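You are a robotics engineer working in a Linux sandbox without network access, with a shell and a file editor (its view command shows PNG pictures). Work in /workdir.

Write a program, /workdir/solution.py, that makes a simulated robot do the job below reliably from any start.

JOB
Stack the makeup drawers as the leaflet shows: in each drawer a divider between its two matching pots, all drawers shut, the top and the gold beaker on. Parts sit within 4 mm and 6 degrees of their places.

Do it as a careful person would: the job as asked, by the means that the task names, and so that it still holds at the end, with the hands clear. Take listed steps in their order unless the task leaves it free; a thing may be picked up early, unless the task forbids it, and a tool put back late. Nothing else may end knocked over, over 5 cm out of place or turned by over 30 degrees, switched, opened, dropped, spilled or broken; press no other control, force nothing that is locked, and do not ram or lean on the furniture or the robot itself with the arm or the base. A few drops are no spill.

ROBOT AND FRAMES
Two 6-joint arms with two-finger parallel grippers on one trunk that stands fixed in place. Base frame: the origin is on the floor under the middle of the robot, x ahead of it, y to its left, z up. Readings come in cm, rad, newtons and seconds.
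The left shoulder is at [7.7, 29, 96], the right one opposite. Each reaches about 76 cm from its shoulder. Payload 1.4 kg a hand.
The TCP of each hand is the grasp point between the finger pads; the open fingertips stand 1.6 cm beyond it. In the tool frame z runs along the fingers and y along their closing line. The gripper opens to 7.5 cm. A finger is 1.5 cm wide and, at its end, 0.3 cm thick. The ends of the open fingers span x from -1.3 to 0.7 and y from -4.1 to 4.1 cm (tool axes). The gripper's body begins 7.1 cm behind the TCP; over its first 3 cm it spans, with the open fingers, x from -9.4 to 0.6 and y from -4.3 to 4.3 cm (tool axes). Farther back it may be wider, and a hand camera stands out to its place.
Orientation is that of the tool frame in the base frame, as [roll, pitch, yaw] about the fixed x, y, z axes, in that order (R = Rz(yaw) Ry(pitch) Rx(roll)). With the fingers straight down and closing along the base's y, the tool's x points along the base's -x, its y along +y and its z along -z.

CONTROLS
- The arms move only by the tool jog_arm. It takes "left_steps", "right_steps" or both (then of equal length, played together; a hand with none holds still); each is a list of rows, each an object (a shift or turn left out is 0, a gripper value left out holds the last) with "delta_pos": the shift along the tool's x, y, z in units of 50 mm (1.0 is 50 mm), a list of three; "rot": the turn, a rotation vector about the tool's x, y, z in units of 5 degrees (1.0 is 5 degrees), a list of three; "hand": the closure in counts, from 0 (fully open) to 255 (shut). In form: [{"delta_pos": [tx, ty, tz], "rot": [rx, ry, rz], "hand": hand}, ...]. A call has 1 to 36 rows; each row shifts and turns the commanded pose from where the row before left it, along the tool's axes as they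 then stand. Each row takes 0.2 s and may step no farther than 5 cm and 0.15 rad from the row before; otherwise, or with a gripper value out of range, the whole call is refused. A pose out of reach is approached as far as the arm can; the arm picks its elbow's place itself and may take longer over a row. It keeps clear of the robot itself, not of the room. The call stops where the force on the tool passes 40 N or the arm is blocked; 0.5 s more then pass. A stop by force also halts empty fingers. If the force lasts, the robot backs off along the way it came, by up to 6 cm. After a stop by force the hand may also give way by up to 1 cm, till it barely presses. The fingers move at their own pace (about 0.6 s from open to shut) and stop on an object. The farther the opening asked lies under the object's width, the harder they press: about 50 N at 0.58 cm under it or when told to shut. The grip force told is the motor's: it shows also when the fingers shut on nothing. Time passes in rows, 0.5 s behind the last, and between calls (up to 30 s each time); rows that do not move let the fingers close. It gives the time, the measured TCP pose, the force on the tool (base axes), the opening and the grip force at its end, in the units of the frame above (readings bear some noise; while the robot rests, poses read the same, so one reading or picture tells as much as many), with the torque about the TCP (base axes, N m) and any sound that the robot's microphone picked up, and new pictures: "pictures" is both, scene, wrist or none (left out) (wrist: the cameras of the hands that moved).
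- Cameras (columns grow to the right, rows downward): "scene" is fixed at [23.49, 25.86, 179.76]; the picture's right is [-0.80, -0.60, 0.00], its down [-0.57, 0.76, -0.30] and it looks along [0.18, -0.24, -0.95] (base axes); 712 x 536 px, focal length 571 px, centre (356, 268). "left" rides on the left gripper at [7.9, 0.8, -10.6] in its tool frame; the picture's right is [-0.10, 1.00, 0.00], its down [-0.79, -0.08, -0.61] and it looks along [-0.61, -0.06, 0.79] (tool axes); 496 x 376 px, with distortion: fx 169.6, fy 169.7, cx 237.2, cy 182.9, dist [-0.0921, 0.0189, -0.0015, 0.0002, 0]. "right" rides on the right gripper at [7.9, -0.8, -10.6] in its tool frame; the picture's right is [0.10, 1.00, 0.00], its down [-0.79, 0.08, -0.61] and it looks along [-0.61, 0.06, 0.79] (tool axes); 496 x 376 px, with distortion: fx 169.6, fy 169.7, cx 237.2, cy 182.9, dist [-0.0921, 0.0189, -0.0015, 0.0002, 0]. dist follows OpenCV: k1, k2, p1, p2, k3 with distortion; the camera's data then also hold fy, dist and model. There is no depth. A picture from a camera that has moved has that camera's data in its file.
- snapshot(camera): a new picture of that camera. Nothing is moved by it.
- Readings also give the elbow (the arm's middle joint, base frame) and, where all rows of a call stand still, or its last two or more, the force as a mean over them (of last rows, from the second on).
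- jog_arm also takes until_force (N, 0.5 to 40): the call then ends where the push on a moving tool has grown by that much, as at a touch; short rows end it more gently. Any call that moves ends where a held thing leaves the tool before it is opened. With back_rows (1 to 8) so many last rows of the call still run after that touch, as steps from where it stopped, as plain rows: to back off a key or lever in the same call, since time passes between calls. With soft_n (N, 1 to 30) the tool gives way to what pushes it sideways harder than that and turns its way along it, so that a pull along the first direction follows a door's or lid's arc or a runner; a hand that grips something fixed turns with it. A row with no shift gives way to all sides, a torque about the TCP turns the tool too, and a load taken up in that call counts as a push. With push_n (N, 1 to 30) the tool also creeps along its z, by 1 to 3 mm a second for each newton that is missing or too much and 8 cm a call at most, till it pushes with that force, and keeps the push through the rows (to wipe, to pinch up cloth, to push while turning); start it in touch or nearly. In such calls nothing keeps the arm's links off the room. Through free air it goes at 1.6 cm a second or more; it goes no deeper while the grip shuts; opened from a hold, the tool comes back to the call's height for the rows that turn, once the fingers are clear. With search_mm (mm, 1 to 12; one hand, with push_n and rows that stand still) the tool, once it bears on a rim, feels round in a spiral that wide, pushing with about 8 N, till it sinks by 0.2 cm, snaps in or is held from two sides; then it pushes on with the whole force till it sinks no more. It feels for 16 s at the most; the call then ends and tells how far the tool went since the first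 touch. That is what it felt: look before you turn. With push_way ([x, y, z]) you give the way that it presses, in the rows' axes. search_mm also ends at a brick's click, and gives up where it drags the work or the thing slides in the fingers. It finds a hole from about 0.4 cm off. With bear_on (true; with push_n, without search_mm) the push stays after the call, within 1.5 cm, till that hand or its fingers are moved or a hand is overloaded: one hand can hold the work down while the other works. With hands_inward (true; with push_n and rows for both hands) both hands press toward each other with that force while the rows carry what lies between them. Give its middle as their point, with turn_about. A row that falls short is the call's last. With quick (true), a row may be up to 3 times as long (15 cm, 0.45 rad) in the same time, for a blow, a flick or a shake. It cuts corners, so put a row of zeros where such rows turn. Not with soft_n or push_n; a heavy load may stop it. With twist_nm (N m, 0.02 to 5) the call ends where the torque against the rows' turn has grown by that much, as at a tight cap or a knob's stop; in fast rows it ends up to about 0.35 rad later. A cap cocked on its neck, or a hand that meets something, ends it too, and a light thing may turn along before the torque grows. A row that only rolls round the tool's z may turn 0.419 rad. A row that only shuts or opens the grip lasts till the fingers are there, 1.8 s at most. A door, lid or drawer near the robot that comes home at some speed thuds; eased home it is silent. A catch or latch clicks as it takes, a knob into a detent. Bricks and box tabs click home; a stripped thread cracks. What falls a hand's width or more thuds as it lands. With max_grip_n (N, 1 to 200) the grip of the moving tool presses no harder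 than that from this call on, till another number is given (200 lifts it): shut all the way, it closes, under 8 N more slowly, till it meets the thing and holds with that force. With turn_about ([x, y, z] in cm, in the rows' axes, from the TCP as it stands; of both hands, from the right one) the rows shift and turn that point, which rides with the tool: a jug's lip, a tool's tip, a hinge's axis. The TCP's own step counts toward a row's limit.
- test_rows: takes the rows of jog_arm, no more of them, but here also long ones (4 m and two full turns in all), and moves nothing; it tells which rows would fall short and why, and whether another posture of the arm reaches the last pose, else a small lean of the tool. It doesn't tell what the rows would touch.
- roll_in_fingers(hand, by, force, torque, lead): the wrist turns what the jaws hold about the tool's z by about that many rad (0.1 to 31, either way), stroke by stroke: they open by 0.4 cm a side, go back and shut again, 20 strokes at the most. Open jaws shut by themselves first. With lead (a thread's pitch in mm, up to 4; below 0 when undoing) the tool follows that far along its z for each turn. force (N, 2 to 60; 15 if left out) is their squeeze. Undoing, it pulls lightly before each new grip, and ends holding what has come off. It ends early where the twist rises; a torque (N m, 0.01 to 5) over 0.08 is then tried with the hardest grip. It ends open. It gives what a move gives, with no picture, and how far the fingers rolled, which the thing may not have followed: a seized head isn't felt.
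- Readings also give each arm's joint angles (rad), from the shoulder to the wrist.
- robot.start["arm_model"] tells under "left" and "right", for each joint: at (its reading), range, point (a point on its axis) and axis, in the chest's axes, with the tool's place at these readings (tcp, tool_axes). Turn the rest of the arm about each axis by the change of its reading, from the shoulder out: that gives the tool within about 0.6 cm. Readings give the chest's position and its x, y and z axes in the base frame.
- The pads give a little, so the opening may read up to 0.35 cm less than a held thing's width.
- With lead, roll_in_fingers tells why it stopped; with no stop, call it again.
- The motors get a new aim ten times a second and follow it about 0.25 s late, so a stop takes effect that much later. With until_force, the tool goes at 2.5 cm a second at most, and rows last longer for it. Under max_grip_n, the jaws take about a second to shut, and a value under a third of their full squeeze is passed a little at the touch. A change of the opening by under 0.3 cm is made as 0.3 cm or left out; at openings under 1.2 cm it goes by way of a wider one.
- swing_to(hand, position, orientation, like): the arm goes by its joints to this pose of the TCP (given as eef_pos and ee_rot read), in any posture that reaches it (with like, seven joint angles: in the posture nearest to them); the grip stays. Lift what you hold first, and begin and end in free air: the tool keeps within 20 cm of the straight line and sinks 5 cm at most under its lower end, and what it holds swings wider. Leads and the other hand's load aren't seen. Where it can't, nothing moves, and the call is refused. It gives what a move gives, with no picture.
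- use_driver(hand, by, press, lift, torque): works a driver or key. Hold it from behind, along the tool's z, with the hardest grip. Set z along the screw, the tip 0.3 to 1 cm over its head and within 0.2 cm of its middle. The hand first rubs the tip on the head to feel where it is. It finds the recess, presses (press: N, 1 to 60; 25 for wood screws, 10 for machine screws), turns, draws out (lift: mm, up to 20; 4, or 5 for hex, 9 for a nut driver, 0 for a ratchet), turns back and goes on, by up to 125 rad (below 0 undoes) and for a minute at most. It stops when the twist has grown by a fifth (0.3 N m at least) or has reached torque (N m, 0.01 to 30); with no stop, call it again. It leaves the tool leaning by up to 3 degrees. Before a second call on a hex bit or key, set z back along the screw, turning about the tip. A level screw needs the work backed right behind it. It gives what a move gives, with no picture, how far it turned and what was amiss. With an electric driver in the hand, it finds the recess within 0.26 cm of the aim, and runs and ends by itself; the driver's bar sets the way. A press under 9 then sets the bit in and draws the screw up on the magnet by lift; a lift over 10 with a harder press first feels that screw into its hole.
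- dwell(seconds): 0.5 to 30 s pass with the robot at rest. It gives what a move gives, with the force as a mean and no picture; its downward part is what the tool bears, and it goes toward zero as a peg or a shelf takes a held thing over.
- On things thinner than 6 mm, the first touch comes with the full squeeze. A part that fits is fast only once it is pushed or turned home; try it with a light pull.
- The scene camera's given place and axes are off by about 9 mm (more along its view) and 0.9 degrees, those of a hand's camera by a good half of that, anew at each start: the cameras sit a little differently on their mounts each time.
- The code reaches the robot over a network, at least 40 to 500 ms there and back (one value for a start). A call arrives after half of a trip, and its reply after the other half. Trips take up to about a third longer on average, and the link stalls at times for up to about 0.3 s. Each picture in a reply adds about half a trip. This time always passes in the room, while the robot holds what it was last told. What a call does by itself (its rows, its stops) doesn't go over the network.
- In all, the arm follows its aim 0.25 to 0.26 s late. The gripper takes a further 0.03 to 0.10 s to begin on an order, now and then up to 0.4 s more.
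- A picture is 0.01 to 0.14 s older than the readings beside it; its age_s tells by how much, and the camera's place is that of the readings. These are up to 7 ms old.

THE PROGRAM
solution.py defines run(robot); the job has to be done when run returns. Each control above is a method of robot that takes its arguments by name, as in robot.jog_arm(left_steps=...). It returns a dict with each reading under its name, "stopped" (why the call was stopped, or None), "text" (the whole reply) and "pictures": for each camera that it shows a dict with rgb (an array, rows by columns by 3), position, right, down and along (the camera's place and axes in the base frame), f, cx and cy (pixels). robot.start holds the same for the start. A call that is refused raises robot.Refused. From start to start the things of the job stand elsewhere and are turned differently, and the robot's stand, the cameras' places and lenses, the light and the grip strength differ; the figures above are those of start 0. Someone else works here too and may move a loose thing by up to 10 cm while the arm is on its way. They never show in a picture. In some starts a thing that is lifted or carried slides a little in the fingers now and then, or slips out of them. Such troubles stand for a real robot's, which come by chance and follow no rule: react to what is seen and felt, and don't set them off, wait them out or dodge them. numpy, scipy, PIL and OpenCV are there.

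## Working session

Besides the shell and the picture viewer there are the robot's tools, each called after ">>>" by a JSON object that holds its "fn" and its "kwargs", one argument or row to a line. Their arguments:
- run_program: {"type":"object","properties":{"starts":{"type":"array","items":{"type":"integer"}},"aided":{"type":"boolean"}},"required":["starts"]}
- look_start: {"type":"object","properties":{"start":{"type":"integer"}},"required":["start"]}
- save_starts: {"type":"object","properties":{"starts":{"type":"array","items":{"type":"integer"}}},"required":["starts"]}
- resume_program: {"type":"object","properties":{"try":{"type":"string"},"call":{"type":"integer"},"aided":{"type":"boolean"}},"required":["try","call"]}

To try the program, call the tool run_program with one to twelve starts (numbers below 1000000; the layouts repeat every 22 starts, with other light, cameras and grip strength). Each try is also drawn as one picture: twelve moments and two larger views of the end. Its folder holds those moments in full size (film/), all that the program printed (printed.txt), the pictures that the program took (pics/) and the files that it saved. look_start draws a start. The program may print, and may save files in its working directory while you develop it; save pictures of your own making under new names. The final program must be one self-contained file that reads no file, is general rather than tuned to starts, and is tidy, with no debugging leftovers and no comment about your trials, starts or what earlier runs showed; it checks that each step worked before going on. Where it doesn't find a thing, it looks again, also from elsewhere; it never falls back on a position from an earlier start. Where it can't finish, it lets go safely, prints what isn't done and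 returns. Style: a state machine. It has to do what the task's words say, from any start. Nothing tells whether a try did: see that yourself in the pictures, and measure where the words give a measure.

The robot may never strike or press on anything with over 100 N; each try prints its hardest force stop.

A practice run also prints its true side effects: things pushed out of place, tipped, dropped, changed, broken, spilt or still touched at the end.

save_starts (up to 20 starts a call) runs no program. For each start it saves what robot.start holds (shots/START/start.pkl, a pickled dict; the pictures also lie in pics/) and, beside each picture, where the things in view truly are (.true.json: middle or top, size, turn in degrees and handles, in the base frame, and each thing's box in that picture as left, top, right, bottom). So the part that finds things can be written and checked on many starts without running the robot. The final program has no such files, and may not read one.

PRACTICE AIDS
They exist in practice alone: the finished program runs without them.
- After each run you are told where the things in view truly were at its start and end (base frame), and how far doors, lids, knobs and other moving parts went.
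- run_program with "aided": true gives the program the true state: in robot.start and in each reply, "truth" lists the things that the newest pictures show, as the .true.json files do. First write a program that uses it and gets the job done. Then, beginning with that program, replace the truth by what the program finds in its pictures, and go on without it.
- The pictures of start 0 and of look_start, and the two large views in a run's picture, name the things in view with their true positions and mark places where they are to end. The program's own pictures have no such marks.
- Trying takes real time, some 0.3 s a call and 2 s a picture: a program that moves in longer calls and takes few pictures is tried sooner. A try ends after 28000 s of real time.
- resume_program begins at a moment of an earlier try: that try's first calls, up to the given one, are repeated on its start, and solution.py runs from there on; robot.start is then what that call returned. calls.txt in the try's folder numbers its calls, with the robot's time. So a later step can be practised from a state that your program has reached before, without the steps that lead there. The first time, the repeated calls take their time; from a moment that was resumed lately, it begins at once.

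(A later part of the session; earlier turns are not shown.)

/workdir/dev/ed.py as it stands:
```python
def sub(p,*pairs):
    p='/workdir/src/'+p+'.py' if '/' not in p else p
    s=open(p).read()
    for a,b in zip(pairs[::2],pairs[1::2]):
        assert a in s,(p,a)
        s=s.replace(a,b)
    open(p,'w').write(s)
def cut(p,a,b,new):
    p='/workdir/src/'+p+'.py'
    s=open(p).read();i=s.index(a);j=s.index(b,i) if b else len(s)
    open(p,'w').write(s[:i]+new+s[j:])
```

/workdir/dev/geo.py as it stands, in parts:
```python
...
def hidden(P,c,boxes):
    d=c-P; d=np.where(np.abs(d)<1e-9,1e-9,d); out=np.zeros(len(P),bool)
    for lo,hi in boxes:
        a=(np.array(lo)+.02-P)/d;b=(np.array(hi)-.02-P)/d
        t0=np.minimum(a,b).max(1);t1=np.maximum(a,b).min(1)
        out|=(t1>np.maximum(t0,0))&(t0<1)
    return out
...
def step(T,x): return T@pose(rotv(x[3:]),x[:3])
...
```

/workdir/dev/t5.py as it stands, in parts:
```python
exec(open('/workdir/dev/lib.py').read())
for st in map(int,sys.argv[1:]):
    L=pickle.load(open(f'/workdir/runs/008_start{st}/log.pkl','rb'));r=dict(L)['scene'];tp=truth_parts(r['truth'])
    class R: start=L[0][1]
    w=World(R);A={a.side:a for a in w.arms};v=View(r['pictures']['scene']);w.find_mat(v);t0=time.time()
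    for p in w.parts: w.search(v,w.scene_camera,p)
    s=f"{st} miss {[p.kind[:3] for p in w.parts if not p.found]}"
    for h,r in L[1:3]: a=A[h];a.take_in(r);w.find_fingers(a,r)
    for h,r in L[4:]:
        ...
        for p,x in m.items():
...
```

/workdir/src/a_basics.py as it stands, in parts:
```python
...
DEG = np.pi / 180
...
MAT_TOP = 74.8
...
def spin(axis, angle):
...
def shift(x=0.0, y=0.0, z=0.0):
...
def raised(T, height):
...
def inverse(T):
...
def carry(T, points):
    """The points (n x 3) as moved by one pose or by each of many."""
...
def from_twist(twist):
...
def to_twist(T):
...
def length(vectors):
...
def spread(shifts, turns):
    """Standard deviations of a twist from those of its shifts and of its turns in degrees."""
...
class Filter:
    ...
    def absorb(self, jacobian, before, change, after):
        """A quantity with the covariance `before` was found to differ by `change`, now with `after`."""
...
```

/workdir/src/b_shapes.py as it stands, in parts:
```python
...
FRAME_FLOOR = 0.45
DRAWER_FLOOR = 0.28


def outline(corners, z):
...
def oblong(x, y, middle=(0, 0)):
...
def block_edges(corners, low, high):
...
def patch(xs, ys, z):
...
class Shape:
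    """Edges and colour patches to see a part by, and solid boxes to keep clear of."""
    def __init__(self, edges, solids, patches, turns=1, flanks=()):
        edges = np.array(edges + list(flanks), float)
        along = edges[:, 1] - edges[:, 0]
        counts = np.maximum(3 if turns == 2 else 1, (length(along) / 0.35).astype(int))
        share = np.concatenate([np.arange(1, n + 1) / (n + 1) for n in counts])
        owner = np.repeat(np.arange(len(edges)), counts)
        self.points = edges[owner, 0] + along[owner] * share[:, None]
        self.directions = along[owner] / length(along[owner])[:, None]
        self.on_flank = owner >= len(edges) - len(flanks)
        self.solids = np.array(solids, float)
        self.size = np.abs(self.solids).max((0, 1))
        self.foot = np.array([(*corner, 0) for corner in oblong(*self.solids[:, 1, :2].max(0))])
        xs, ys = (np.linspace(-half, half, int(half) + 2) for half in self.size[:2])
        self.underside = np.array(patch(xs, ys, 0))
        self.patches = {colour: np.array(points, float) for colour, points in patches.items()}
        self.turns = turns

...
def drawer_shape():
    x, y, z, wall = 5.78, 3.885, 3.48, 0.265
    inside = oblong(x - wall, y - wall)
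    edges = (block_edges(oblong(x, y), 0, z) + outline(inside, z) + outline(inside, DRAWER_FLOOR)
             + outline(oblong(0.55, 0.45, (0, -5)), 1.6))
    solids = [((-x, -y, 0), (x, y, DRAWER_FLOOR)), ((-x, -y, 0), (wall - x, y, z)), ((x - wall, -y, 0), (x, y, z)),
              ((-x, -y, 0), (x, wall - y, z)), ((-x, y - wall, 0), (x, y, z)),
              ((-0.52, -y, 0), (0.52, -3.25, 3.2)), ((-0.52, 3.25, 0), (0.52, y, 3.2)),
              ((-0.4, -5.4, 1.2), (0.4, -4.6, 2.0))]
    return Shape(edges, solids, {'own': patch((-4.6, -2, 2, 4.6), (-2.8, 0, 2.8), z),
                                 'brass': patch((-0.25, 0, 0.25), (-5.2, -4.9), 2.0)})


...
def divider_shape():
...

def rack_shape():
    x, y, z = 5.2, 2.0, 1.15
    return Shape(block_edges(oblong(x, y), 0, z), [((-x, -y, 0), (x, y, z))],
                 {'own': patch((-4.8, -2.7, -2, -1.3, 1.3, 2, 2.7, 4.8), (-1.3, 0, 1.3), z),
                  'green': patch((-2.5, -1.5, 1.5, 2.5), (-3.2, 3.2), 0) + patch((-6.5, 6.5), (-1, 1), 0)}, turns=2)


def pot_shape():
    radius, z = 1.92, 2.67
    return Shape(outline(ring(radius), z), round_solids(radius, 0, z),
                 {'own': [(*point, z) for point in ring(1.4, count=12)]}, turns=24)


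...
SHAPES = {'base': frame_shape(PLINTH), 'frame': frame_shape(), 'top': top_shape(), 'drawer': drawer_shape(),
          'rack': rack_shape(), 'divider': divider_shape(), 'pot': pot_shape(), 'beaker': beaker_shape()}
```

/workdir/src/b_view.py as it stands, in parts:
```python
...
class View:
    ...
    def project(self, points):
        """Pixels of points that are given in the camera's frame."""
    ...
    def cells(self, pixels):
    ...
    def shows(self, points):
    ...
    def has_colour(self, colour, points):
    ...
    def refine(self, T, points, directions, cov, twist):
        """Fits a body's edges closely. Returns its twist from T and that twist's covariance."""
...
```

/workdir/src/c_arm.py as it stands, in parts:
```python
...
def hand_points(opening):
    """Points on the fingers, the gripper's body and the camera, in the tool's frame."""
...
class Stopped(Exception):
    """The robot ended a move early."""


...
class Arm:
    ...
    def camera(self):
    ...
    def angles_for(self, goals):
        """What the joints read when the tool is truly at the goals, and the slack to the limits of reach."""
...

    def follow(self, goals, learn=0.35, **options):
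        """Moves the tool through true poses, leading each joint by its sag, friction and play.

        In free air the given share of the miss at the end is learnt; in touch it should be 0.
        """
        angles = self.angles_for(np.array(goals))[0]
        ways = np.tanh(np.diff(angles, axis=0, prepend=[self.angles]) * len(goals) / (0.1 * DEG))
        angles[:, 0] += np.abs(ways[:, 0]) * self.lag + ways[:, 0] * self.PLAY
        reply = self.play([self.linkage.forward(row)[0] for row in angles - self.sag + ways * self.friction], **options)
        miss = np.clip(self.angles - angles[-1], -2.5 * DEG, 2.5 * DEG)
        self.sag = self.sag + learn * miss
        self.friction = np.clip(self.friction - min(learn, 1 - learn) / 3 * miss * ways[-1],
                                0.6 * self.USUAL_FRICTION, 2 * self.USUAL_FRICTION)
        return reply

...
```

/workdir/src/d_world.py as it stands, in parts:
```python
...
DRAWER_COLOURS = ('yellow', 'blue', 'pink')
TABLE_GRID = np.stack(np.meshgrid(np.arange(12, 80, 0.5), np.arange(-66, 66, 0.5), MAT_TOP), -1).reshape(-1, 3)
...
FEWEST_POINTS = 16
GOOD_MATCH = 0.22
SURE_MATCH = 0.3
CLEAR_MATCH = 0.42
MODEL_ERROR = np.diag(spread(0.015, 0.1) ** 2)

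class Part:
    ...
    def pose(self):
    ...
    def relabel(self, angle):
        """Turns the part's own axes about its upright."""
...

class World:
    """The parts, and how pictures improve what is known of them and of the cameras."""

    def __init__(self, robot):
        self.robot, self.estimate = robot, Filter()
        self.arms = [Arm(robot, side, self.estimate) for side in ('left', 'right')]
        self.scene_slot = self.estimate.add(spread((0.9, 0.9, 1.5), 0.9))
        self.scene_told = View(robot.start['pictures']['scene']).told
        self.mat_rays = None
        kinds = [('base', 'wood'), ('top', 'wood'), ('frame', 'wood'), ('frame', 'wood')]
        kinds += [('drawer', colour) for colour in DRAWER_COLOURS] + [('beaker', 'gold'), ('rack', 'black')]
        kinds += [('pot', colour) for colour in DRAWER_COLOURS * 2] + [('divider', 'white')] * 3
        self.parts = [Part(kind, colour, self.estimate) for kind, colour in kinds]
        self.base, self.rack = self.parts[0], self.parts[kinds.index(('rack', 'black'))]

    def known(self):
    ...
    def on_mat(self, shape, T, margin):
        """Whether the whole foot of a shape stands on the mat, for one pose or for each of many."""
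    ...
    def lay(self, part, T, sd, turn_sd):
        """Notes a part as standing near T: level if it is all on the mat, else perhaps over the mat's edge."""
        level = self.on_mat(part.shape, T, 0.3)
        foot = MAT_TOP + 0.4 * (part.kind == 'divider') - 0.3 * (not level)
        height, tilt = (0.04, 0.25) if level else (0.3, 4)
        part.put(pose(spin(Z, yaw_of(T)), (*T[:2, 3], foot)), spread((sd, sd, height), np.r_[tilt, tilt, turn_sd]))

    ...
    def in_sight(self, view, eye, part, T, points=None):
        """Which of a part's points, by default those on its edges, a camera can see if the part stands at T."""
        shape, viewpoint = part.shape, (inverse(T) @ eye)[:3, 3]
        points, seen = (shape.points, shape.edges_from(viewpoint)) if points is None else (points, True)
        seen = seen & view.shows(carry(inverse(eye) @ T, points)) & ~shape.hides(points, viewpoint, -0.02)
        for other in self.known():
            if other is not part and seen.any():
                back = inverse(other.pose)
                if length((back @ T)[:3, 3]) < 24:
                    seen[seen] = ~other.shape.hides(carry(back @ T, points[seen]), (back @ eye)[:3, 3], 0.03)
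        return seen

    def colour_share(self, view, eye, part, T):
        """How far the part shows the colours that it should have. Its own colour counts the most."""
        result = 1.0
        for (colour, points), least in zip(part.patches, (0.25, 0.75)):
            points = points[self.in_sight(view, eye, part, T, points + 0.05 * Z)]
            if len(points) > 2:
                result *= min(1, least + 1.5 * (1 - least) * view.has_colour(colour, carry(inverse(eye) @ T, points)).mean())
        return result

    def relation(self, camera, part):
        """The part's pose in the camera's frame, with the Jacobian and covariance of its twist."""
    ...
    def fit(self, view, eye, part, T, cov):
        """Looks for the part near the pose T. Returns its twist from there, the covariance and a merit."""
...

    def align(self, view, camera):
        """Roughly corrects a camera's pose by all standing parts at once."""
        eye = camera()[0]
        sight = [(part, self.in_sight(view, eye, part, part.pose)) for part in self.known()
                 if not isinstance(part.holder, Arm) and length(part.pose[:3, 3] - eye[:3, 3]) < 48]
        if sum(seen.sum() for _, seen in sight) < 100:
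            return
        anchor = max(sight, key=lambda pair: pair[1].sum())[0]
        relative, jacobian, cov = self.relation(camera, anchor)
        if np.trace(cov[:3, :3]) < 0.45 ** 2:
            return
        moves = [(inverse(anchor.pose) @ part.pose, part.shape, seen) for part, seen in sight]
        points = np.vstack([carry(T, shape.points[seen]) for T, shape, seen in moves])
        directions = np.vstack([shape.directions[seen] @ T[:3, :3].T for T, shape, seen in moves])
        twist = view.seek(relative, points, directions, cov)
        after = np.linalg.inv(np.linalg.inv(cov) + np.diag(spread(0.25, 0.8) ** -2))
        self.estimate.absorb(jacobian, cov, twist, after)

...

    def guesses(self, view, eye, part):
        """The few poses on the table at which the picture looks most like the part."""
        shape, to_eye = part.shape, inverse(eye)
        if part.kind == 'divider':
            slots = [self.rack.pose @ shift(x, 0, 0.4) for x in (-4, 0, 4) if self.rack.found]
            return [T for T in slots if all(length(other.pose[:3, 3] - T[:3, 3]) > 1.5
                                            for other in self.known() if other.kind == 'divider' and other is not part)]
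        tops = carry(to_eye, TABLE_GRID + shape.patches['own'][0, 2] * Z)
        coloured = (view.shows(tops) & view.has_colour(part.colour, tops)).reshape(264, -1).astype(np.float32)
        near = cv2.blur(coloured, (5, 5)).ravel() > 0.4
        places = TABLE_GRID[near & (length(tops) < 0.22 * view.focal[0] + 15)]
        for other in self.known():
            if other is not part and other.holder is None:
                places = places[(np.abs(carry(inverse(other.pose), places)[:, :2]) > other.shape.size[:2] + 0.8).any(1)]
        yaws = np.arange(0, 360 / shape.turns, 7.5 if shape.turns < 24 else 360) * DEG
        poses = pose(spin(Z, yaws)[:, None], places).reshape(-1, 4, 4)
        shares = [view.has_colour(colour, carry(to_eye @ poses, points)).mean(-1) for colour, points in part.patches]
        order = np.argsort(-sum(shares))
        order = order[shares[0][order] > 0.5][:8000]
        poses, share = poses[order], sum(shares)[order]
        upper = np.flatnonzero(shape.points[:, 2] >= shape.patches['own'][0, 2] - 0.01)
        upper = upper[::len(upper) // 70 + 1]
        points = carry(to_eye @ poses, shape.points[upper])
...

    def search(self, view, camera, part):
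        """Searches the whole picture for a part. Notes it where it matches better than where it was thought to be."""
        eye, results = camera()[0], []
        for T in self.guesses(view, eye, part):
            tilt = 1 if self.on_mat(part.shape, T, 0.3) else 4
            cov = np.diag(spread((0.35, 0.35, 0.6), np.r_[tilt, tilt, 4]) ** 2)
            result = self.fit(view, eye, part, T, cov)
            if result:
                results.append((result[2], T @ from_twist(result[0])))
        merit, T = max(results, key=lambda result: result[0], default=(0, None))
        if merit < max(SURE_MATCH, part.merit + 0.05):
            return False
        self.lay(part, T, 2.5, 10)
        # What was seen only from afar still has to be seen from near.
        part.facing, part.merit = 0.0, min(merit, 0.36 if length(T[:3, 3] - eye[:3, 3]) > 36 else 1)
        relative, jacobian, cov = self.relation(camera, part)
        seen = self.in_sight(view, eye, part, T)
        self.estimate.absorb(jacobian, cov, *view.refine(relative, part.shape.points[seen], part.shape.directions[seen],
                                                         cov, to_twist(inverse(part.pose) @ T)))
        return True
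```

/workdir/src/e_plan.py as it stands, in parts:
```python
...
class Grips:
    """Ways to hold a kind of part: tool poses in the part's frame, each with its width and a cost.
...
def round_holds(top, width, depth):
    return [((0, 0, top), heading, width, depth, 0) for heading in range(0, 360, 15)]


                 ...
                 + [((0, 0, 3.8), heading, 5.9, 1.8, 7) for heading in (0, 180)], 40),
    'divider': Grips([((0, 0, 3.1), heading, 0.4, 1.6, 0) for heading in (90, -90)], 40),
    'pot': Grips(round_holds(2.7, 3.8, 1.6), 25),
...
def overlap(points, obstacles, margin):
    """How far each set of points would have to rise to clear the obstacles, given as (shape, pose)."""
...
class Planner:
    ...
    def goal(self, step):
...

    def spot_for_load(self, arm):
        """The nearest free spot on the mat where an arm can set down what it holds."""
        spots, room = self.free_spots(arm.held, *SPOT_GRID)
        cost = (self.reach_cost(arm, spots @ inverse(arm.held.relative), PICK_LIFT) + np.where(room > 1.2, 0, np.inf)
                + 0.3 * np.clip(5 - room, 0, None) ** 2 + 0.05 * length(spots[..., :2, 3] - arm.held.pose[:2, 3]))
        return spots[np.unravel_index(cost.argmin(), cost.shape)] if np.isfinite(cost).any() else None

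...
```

```bash
cd /workdir && cat > tmp/e.py <<'EOF'
exec(open('/workdir/dev/ed.py').read())
sub('b_shapes',
"""    edges = (block_edges(oblong(x, y), 0, z) + outline(inside, z) + outline(inside, DRAWER_FLOOR)
             + outline(oblong(0.55, 0.45, (0, -5)), 1.6))
""","""    edges = block_edges(oblong(x, y), 0, z) + outline(inside, z)
""",
"""    return Shape(edges, solids, {'own': patch((-4.6, -2, 2, 4.6), (-2.8, 0, 2.8), z),
                                 'brass': patch((-0.25, 0, 0.25), (-5.2, -4.9), 2.0)})
""","""    return Shape(edges, solids, {'own': patch((-4.6, -2, 2, 4.6), (-2.8, 0, 2.8), z)})
""",
"""                  'green': patch((-2.5, -1.5, 1.5, 2.5), (-3.2, 3.2), 0) + patch((-6.5, 6.5), (-1, 1), 0)}, turns=2)
""","""                  'green': patch((-2.5, -1.5, 1.5, 2.5), (-3.2, 3.2), 0) + patch((-6.5, 6.5), (-1, 1), 0),
                  'white': patch(RACK_SLOTS, (-3, -1, 1, 3), 3.2)}, turns=2)
""",
"DRAWER_FLOOR = 0.28\n","DRAWER_FLOOR = 0.28\nRACK_SLOTS = (-4, 0, 4)\n",
"counts = np.maximum(3 if turns == 2 else 1,","counts = np.maximum(5 if turns == 2 else 1,")
sub('d_world',
"MODEL_ERROR = ","KNOB_AND_SIDES = np.array([patch(np.r_[-0.25, 0, 0.25] + x, (-5.2, -5, -4.8), 1.65) for x in (0, -1.3, 1.3)])\nMODEL_ERROR = ",
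"""                result *= min(1, least + 1.5 * (1 - least) * view.has_colour(colour, carry(inverse(eye) @ T, points)).mean())
""","""                share = view.has_colour(colour, carry(inverse(eye) @ T, points)).mean()
                result *= min(1, least + 1.5 * (1 - least) * share)
""")
cut('d_world',"    def follow(self","    def align(",'''    def knob_evidence(self, view, eye, part, T):
        """From -1 to 1, how clearly a drawer at T shows a brass knob that stands out. 0 if that place is hidden."""
        if not self.in_sight(view, eye, part, T, np.vstack(KNOB_AND_SIDES[1:]) - 0.3 * Z).all():
            return 0
        points = carry(inverse(eye) @ T, KNOB_AND_SIDES)
        colours = np.log(view.image[view.cells(view.project(points))].mean(1) + 12)
        colours -= 0.7 * colours.mean(1, keepdims=True)
        contrast = length(colours[1:] - colours[0]).min()
        return np.clip((contrast - 0.13) / 0.1, -1, float(view.has_colour('brass', points[0]).any()))

    def front_evidence(self, view, eye, part, T, merit):
        """How much a picture speaks for the part standing at T, and not the other way round."""
        reverse = T @ pose(spin(Z, np.pi))
        if part.kind == 'drawer':
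            knobs = self.knob_evidence(view, eye, part, T) - self.knob_evidence(view, eye, part, reverse)
            return 0.2 * knobs * (merit > SURE_MATCH)
        result = self.fit(view, eye, part, reverse, np.diag(spread(0.1, 1) ** 2))
        return merit - result[2] if result and max(merit, result[2]) > SURE_MATCH else 0

    def follow(self, view, camera, part):
        """Improves the estimates by one part in one picture. Returns how well it matched, None if not in sight."""
        _, jacobian, cov = self.relation(camera, part)
        result = self.fit(view, camera()[0], part, part.pose, cov)
        if result is None:
            return None
        twist, after, merit = result
        if part.shape.turns == 1 and not part.holder and part.facing < 0.5:
            part.facing += self.front_evidence(view, camera()[0], part, part.pose @ from_twist(twist), merit)
            if part.facing < -0.05:
                part.facing *= -1
                part.relabel(np.pi)
                return self.follow(view, camera, part)
        if merit > GOOD_MATCH:
            self.estimate.absorb(jacobian, cov, twist, after)
        part.merit = max(merit, part.merit - 0.1) if merit > GOOD_MATCH else merit
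        return merit

''')
sub('d_world',"self.rack.pose @ shift(x, 0, 0.4) for x in (-4, 0, 4)","self.rack.pose @ shift(x, 0, 0.4) for x in RACK_SLOTS",
"""        for other in self.known():
            if other is not part and other.holder is None:
""","""        places = places[self.on_mat(SHAPES['pot'], pose(place=places), -2 if part is self.rack else -16)]
        for other in self.known():
            if other is not part and other.holder is None:
""",
"""        part.facing, part.merit = 0.0, min(merit, 0.36 if length(T[:3, 3] - eye[:3, 3]) > 36 else 1)
""","""        part.merit = min(merit, 0.36 if length(T[:3, 3] - eye[:3, 3]) > 36 else 1)
        part.facing = 0.5 * self.front_evidence(view, eye, part, T, merit) if part.shape.turns == 1 else 0.0
""",
"""                                                         cov, to_twist(inverse(part.pose) @ T)))
""","""                                                         cov, to_twist(inverse(part.pose) @ T)))
        if part.facing < 0:
            part.facing *= -1
            part.relabel(np.pi)
""")
sub('c_arm',"""        angles = self.angles_for(np.array(goals))[0]
""","""        angles, slack = self.angles_for(np.array(goals))
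        if slack[-1] < -0.02 or slack.min() < -0.2:
            raise Stopped('out of reach')
""",'"""The robot ended a move early."""','"""A move could not be made to its end."""')
sub('e_plan',"""    'divider': Grips([((0, 0, 3.1), heading, 0.4, 1.6, 0) for heading in (90, -90)], 40),""",
"""    'divider': Grips([((0, 0, 3.1), heading, 0.4, 1.6, cost) for heading, cost in ((90, 2.5), (-90, 0))], 40),""",
"""    return [((0, 0, top), heading, width, depth, 0) for heading in range(0, 360, 15)]""",
"""    return [((0, 0, top), heading, width, depth, 0.3 + 0.3 * np.sin(heading * DEG)) for heading in range(0, 360, 15)]""",
"""    def spot_for_load(self, arm):""",'''    def can_seat(self, arm, step):
        """Whether the arm can bring its load to the seat, the way it lies in the fingers now."""
        tool = self.goal(step) @ inverse(arm.held.relative)
        tower = [(done.part.shape, done.part.pose) for done in self.steps if done.done]
        return (min(arm.angles_for(raised(tool, np.array([0, step.hover])))[1]) > 0.02
                and overlap(carry(tool, hand_points(arm.opening + 0.5)), tower, 0) < 0.1)

    def spot_for_load(self, arm):''')
EOF
python tmp/e.py && cd dev && python t5.py 110 111 112 113 114 115 116 117 118 119 120 2>&1 | cut -c1-220
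```

```text
110 miss ['rac', 'div', 'div', 'div'] +rac +div +div +div |  | ra60 di57 di58 di47 | ra49 di57 | ra53 di43 di47 di46 END [] 
111 miss ['rac', 'pot', 'pot', 'pot', 'pot', 'pot', 'pot', 'div', 'div', 'div'] -fra +fra +rac +pot +pot +pot +pot +pot +div -rac +rac +pot +pot +pot +div +div |  | ra57 di46 di48 | ra41 di43 | ra47 di55 END [] ba34/0/-3
112 miss ['rac', 'div', 'div', 'div'] +rac -rac -bas +bas +rac +div +div +div |  | ra59 di52 di55 di53 | ra50 di53 | ra48 di43 di44 END [] 
113 miss ['dra', 'div', 'div', 'div'] -rac +dra |  |  +rac +div +div +div |  |  END [] to1/-4/-0 fr3/-0/0
114 miss [] | ra53 di44 di46 di49 | ra58 di51 di53 di50 | ra41 di65 | ra50 di47 di47 di48 END [] 
115 miss ['rac', 'div', 'div', 'div'] +rac -rac +rac +div +div +div |  | ra59 di56 di47 di53 | ra51 di55 di52 -bea +bea | ra44 di47 di42 di42 END [] 
116 miss ['rac', 'div', 'div', 'div'] +rac +div +div +div |  | ra54 di51 di50 di33 | ra39 di55 -div +div | ra43 di18 di42 di37 END [] fr3/-0/-0
117 miss [] | ra45 di49 di43 di50 | ra42 di54 di56 di48 |  | ra60 di53 di56 di50 END [] fr2/-2/0
118 miss [] | di43 di42 | ra64 di58 di49 di47 | ra56 di53 di55 | ra48 di47 di42 di41 END [] fr4/-1/-0
119 miss ['fra', 'fra', 'bea', 'pot', 'pot', 'pot', 'pot', 'pot', 'pot', 'div', 'div', 'div'] +fra +fra -bas -rac +bas +pot +pot +pot +rac +pot +pot +pot +div +div +div |  -fra +fra | ra52 di52 di49 di50 | ra41 di46 di45
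120 miss [] | ra53 di56 di39 di45 | ra50 di50 di50 di51 |  | ra51 di30 di34 di40 END [] fr4/-5/-2
```

```bash
cd /workdir && cat > tmp/e.py <<'EOF'
exec(open('/workdir/dev/ed.py').read())
cut('d_world',"    def guesses(self","        yaws = np.arange(0, 360 / shape.turns",'''    def free_places(self, view, eye, part):
        """The places on the table that show the part's colour and are not taken by another part."""
        tops = carry(inverse(eye), TABLE_GRID + part.shape.patches['own'][0, 2] * Z)
        coloured = (view.shows(tops) & view.has_colour(part.colour, tops)).reshape(264, -1).astype(np.float32)
        near = cv2.blur(coloured, (5, 5)).ravel() > (0.12 if part.kind == 'divider' else 0.4)
        places = TABLE_GRID[near & (length(tops) < 0.22 * view.focal[0] + 15)]
        # Black and white are too common around the mat to be looked for there.
        places = places[self.on_mat(SHAPES['pot'], pose(place=places), 0 if part.colour in ('black', 'white') else -16)]
        for other in self.known():
            if other is not part and not isinstance(other.holder, Arm) and {other.kind, part.kind} != {'rack', 'divider'}:
                places = places[(np.abs(carry(inverse(other.pose), places)[:, :2]) > other.shape.size[:2] + 0.8).any(1)]
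        return places

    def free_slots(self, part):
        slots = [self.rack.pose @ shift(x, 0, 0.4) for x in RACK_SLOTS if self.rack.found and part.kind == 'divider']
        others = [other for other in self.known() if other.kind == 'divider' and other is not part]
        return [T for T in slots if all(length((other.pose - T)[:3, 3]) > 1.5 for other in others)]

    def guesses(self, view, eye, part):
        """The few poses on the table at which the picture looks most like the part."""
        shape, to_eye, places = part.shape, inverse(eye), self.free_places(view, eye, part)
''')
sub('d_world',"        for T in self.guesses(view, eye, part):","        for T in self.free_slots(part) + self.guesses(view, eye, part):",
"""+ [('beaker', 'gold'), ('rack', 'black')]
        kinds += [('pot', colour) for colour in DRAWER_COLOURS * 2] + [('divider', 'white')] * 3
""","""+ [('beaker', 'gold')]
        kinds += [('pot', colour) for colour in DRAWER_COLOURS * 2] + [('divider', 'white')] * 3 + [('rack', 'black')]
""","self.parts[0], self.parts[kinds.index(('rack', 'black'))]","self.parts[0], self.parts[-1]",
"""        foot = MAT_TOP + 0.4 * (part.kind == 'divider') - 0.3 * (not level)
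""","""        racked = part.kind == 'divider' and (not self.rack.found or length((T - self.rack.pose)[:2, 3]) < 5.5)
        foot = MAT_TOP + 0.4 * racked - 0.3 * (not level)
""")
EOF
python tmp/e.py && cd dev && python t5.py 110 111 112 113 114 115 116 117 118 119 120 2>&1 | cut -c1-220
```

```text
110 miss ['rac'] +rac | di52 di58 di51 | ra60 di57 di58 di47 | ra49 di57 | ra52 di45 di46 di46 END [] 
111 miss ['pot', 'pot', 'pot', 'pot', 'pot', 'pot', 'div', 'div', 'div', 'rac'] -fra +fra +pot +pot +pot +pot +div +div +div -div -div +pot +pot +pot +rac |  -div +div +div +div | ra48 di3 | ra52 di55 di43 | ra55 di55 di
112 miss ['div', 'div'] +div +div -bas +bas | di46 | ra53 di52 di54 | ra52 di54 | ra42 di45 END [] ba22/1/1 to19/-0/1 fr20/0/1 fr25/1/1 dr21/0/1 dr22/0/1 dr22/0/1 po24/0/0 po24/0/0 po25/1/0 po24/1/0 po26/1/0 po25/1/0 di2
113 miss ['dra', 'div', 'div'] -rac +dra +div +div |  | di42 di39 +rac | di52 di43 |  END [] ba10/-0/-1 to10/-4/-1 fr6/-0/-1 fr4/0/-0 dr9/0/-1 dr8/-0/-1 dr7/-0/-1 po8/0/0 po8/0/0 po9/0/0 po9/0/0 po9/0/0 po9/1/0 di9/1/-1 
114 miss [] +div | ra50 di37 di47 | ra49 di42 di53 | ra39 di65 | ra45 di42 di47 END [] ba13/0/-1 to14/-1/-2 fr13/-0/-1 fr8/0/-1 dr12/-1/-1 dr11/-0/-1 dr9/-0/-2 po13/0/0 po14/0/0 po14/0/0 po11/0/0 po12/0/0 po13/0/0 di17/0
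115 miss ['div', 'div'] +div +div | ra48 di36 di48 | ra54 di55 di47 | ra46 di52 -bea +bea | ra41 di47 di42 END [] ba31/1/0 to32/-1/-0 fr32/0/-0 fr32/1/-1 dr32/-0/-0 dr32/0/-0 dr31/-0/-0 po30/0/0 po30/0/0 po30/0/0 po30/0/
116 miss ['div', 'div', 'div', 'rac'] +div -div +div +div +rac |  +div +div | ra45 di50 di52 | ra39 di52 | ra41 di34 di42 di31 END [] fr3/0/-0
117 miss [] | ra48 di49 di45 di49 | ra43 di53 di57 di48 |  | ra61 di53 di54 di50 END [] 
118 miss ['div', 'div', 'div'] +div +div +div |  -div +div | ra46 di57 di50 di6 | ra42 di53 di55 | ra43 di47 di42 di40 END [] fr4/0/-0
119 miss ['fra', 'fra', 'bea', 'pot', 'pot', 'pot', 'pot', 'pot', 'pot', 'div', 'div', 'div'] +fra +fra -dra -bas -rac +bas +fra +pot +pot +pot +div +div +div +dra +div -div +bea +pot +pot +pot +rac | di4 di39 -fra -div 
Traceback (most recent call last):
  File "/workdir/dev/t5.py", line 14, in <module>
    if not p.found and w.search(v,a.camera,p): s+=f' +{p.kind[:3]}'
                       ~~~~~~~~^^^^^^^^^^^^^^
  File "/workdir/src/d_world.py", line 326, in search
    self.estimate.absorb(jacobian, cov, *view.refine(relative, part.shape.points[seen], part.shape.directions[seen],
                                         ~~~~~~~~~~~^^^^^^^^^^^^^^^^^^^^^^^^^^^^^^^^^^^^^^^^^^^^^^^^^^^^^^^^^^^^^^^^
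  File "/workdir/src/b_view.py", line 154, in refine
    miss, contrast = self.nearest_edges(pixels, normals, reach)
                     ~~~~~~~~~~~~~~~~~~^^^^^^^^^^^^^^^^^^^^^^^^
  File "/workdir/src/b_view.py", line 140, in nearest_edges
    profile = profile + cv2.remap(self.image, where.astype(np.float32), None, cv2.INTER_CUBIC) / 3
                        ~~~~~~~~~^^^^^^^^^^^^^^^^^^^^^^^^^^^^^^^^^^^^^^^^^^^^^^^^^^^^^^^^^^^^^
cv2.error: OpenCV(4.12.0) /io/opencv/modules/imgproc/src/imgwarp.cpp:1703: error: (-215:Assertion failed) !_map1.empty() in function 'remap'
```

```bash
cd /workdir && cat > tmp/e.py <<'EOF'
exec(open('/workdir/dev/ed.py').read())
cut('b_shapes',"def rack_shape():","def pot_shape",'''def rack_shape(filled=()):
    x, y, z = 5.2, 2.0, 1.15
    edges, solids = block_edges(oblong(x, y), 0, z), [((-x, -y, 0), (x, y, z))]
    for slot in filled:
        edges += block_edges(oblong(0.2, 3.55, (slot, 0)), 0.4, 3.5)
        solids.append(((slot - 0.2, -3.55, 0.4), (slot + 0.2, 3.55, 3.5)))
    return Shape(edges, solids,
                 {'own': patch((-4.8, -2.7, -2, -1.3, 1.3, 2, 2.7, 4.8), (-1.3, 0, 1.3), z),
                  'green': patch((-2.5, -1.5, 1.5, 2.5), (-3.2, 3.2), 0) + patch((-6.5, 6.5), (-1, 1), 0),
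                  'white': patch(RACK_SLOTS, (-3, -1, 1, 3), 3.2)}, turns=2)


''')
sub('b_shapes',"""          'rack': rack_shape(), 'divider'""","""          'rack': rack_shape(RACK_SLOTS), 'bare rack': rack_shape(), 'divider'""",
"'divider': divider_shape(), 'pot': pot_shape(), 'beaker'","'divider': divider_shape(),\n          'pot': pot_shape(), 'beaker'")
sub('d_world',"""+ [('beaker', 'gold')]
        kinds += [('pot', colour) for colour in DRAWER_COLOURS * 2] + [('divider', 'white')] * 3 + [('rack', 'black')]
""","""+ [('beaker', 'gold')]
        kinds += [('pot', colour) for colour in DRAWER_COLOURS * 2] + [('rack', 'black')] + [('divider', 'white')] * 3
""","self.parts[0], self.parts[-1]","self.parts[0], self.parts[-4]",
"(not self.rack.found or length((T - self.rack.pose)[:2, 3]) < 5.5)","self.rack.found and length((T - self.rack.pose)[:2, 3]) < 5.5")
cut('d_world',"    def search(self",None,'''    def best_match(self, view, eye, part, guesses):
        results = [(0, None)]
        for T in guesses:
            tilt = 1 if self.on_mat(part.shape, T, 0.3) else 4
            result = self.fit(view, eye, part, T, np.diag(spread((0.35, 0.35, 0.6), np.r_[tilt, tilt, 4]) ** 2))
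            if result:
                results.append((result[2], T @ from_twist(result[0])))
        return max(results, key=lambda result: result[0])

    def search(self, view, camera, part, anywhere=False):
        """Searches a picture for a part. Notes it where it matches better than where it was thought to be.

        Dividers are looked for in the rack, and anywhere else only on request.
        """
        eye, least = camera()[0], max(SURE_MATCH, part.merit + 0.05)
        if part is self.rack and not any(other.kind == 'divider' for other in self.known()):
            part.shape = SHAPES['rack']
        guesses = self.free_slots(part) if part.kind == 'divider' else self.guesses(view, eye, part)
        merit, T = self.best_match(view, eye, part, guesses)
        if merit < least and part.kind == 'divider' and anywhere:
            least = max(least, CLEAR_MATCH)
            merit, T = self.best_match(view, eye, part, self.guesses(view, eye, part))
        if part is self.rack:
            part.shape = SHAPES['bare rack']
        seen = merit >= least and self.in_sight(view, eye, part, T)
        if np.sum(seen) < FEWEST_POINTS:
            return False
        self.lay(part, T, 2.5, 10)
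        relative, jacobian, cov = self.relation(camera, part)
        self.estimate.absorb(jacobian, cov, *view.refine(relative, part.shape.points[seen], part.shape.directions[seen],
                                                         cov, to_twist(inverse(part.pose) @ T)))
        # What was seen only from afar still has to be seen from near.
        part.merit = min(merit, 0.36 if length(T[:3, 3] - eye[:3, 3]) > 36 else 1)
        part.facing = 0.5 * self.front_evidence(view, eye, part, T, merit) if part.shape.turns == 1 else 0.0
        if part.facing < 0:
            part.turn_round()
        return True
''')
sub('d_world',"""                part.facing *= -1
                part.relabel(np.pi)
""","""                part.turn_round()
""","""

class World:""",'''
    def turn_round(self):
        self.facing *= -1
        self.relabel(np.pi)


class World:''')
EOF
python tmp/e.py && cd dev && python t5.py 110 111 112 113 114 115 116 117 118 119 120 2>&1 | cut -c1-250
```

```text
110 miss [] | ra51 di48 di58 di51 | ra60 di57 di58 di47 | ra48 di57 | ra54 di44 di46 di46 END [] 
111 miss ['pot', 'pot', 'pot', 'pot', 'pot', 'pot', 'rac', 'div', 'div', 'div'] -fra +fra +pot +pot +pot +pot +pot +pot +pot +rac +div +div +div |  | ra61 di49 di49 di48 | ra52 di56 di43 | ra54 di55 di49 END [] 
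112 miss [] -bas +bas | ra49 di41 di47 | ra59 di52 di56 di53 | ra53 di53 | ra48 di42 di45 END [] ba334/-0/31 to28/-0/-2 fr27/-0/-2 fr18/0/-2 dr25/-0/-2 dr24/-0/-2 dr22/-0/-2 po23/0/0 po22/0/0 po21/0/0 po20/0/0 po22/0/0 po23/0/0 di25/0/-2 di25/0/-2 di
113 miss ['dra'] +dra |  | ra48 di48 di46 di46 | ra43 di50 di45 di44 |  END [] to1/-4/-0 fr3/0/0
114 miss [] | ra54 di44 di46 di48 | ra58 di50 di53 di50 | ra41 di65 | ra50 di47 di47 di48 END [] 
115 miss [] | ra50 di35 di48 | ra60 di57 di47 di54 | ra51 di54 di52 -bea +bea | ra45 di46 di42 di43 END [] 
116 miss [] | di39 | ra55 di53 di50 di44 | ra40 di55 | ra43 di35 di41 di37 END [] 
117 miss [] | ra48 di43 di49 di49 | ra42 di52 di57 di48 |  | ra60 di53 di55 di51 END [] 
118 miss [] | di44 di42 | ra64 di59 di49 di48 | ra56 di54 di55 | ra47 di47 di42 di41 END [] fr4/-1/-0
119 miss ['fra', 'fra', 'bea', 'pot', 'pot', 'pot', 'pot', 'pot', 'pot', 'rac', 'div', 'div', 'div'] +fra +fra -dra -bas +bas +fra +pot +pot +pot +dra +bea +pot +pot +pot +rac +div +div +div |  -fra +fra | ra53 di51 di49 di51 | ra42 di49 di43 | ra39 
120 miss [] | ra53 di56 di39 di45 | ra50 di50 di50 di50 |  | ra51 di30 di34 di41 END [] fr4/-5/-2
```

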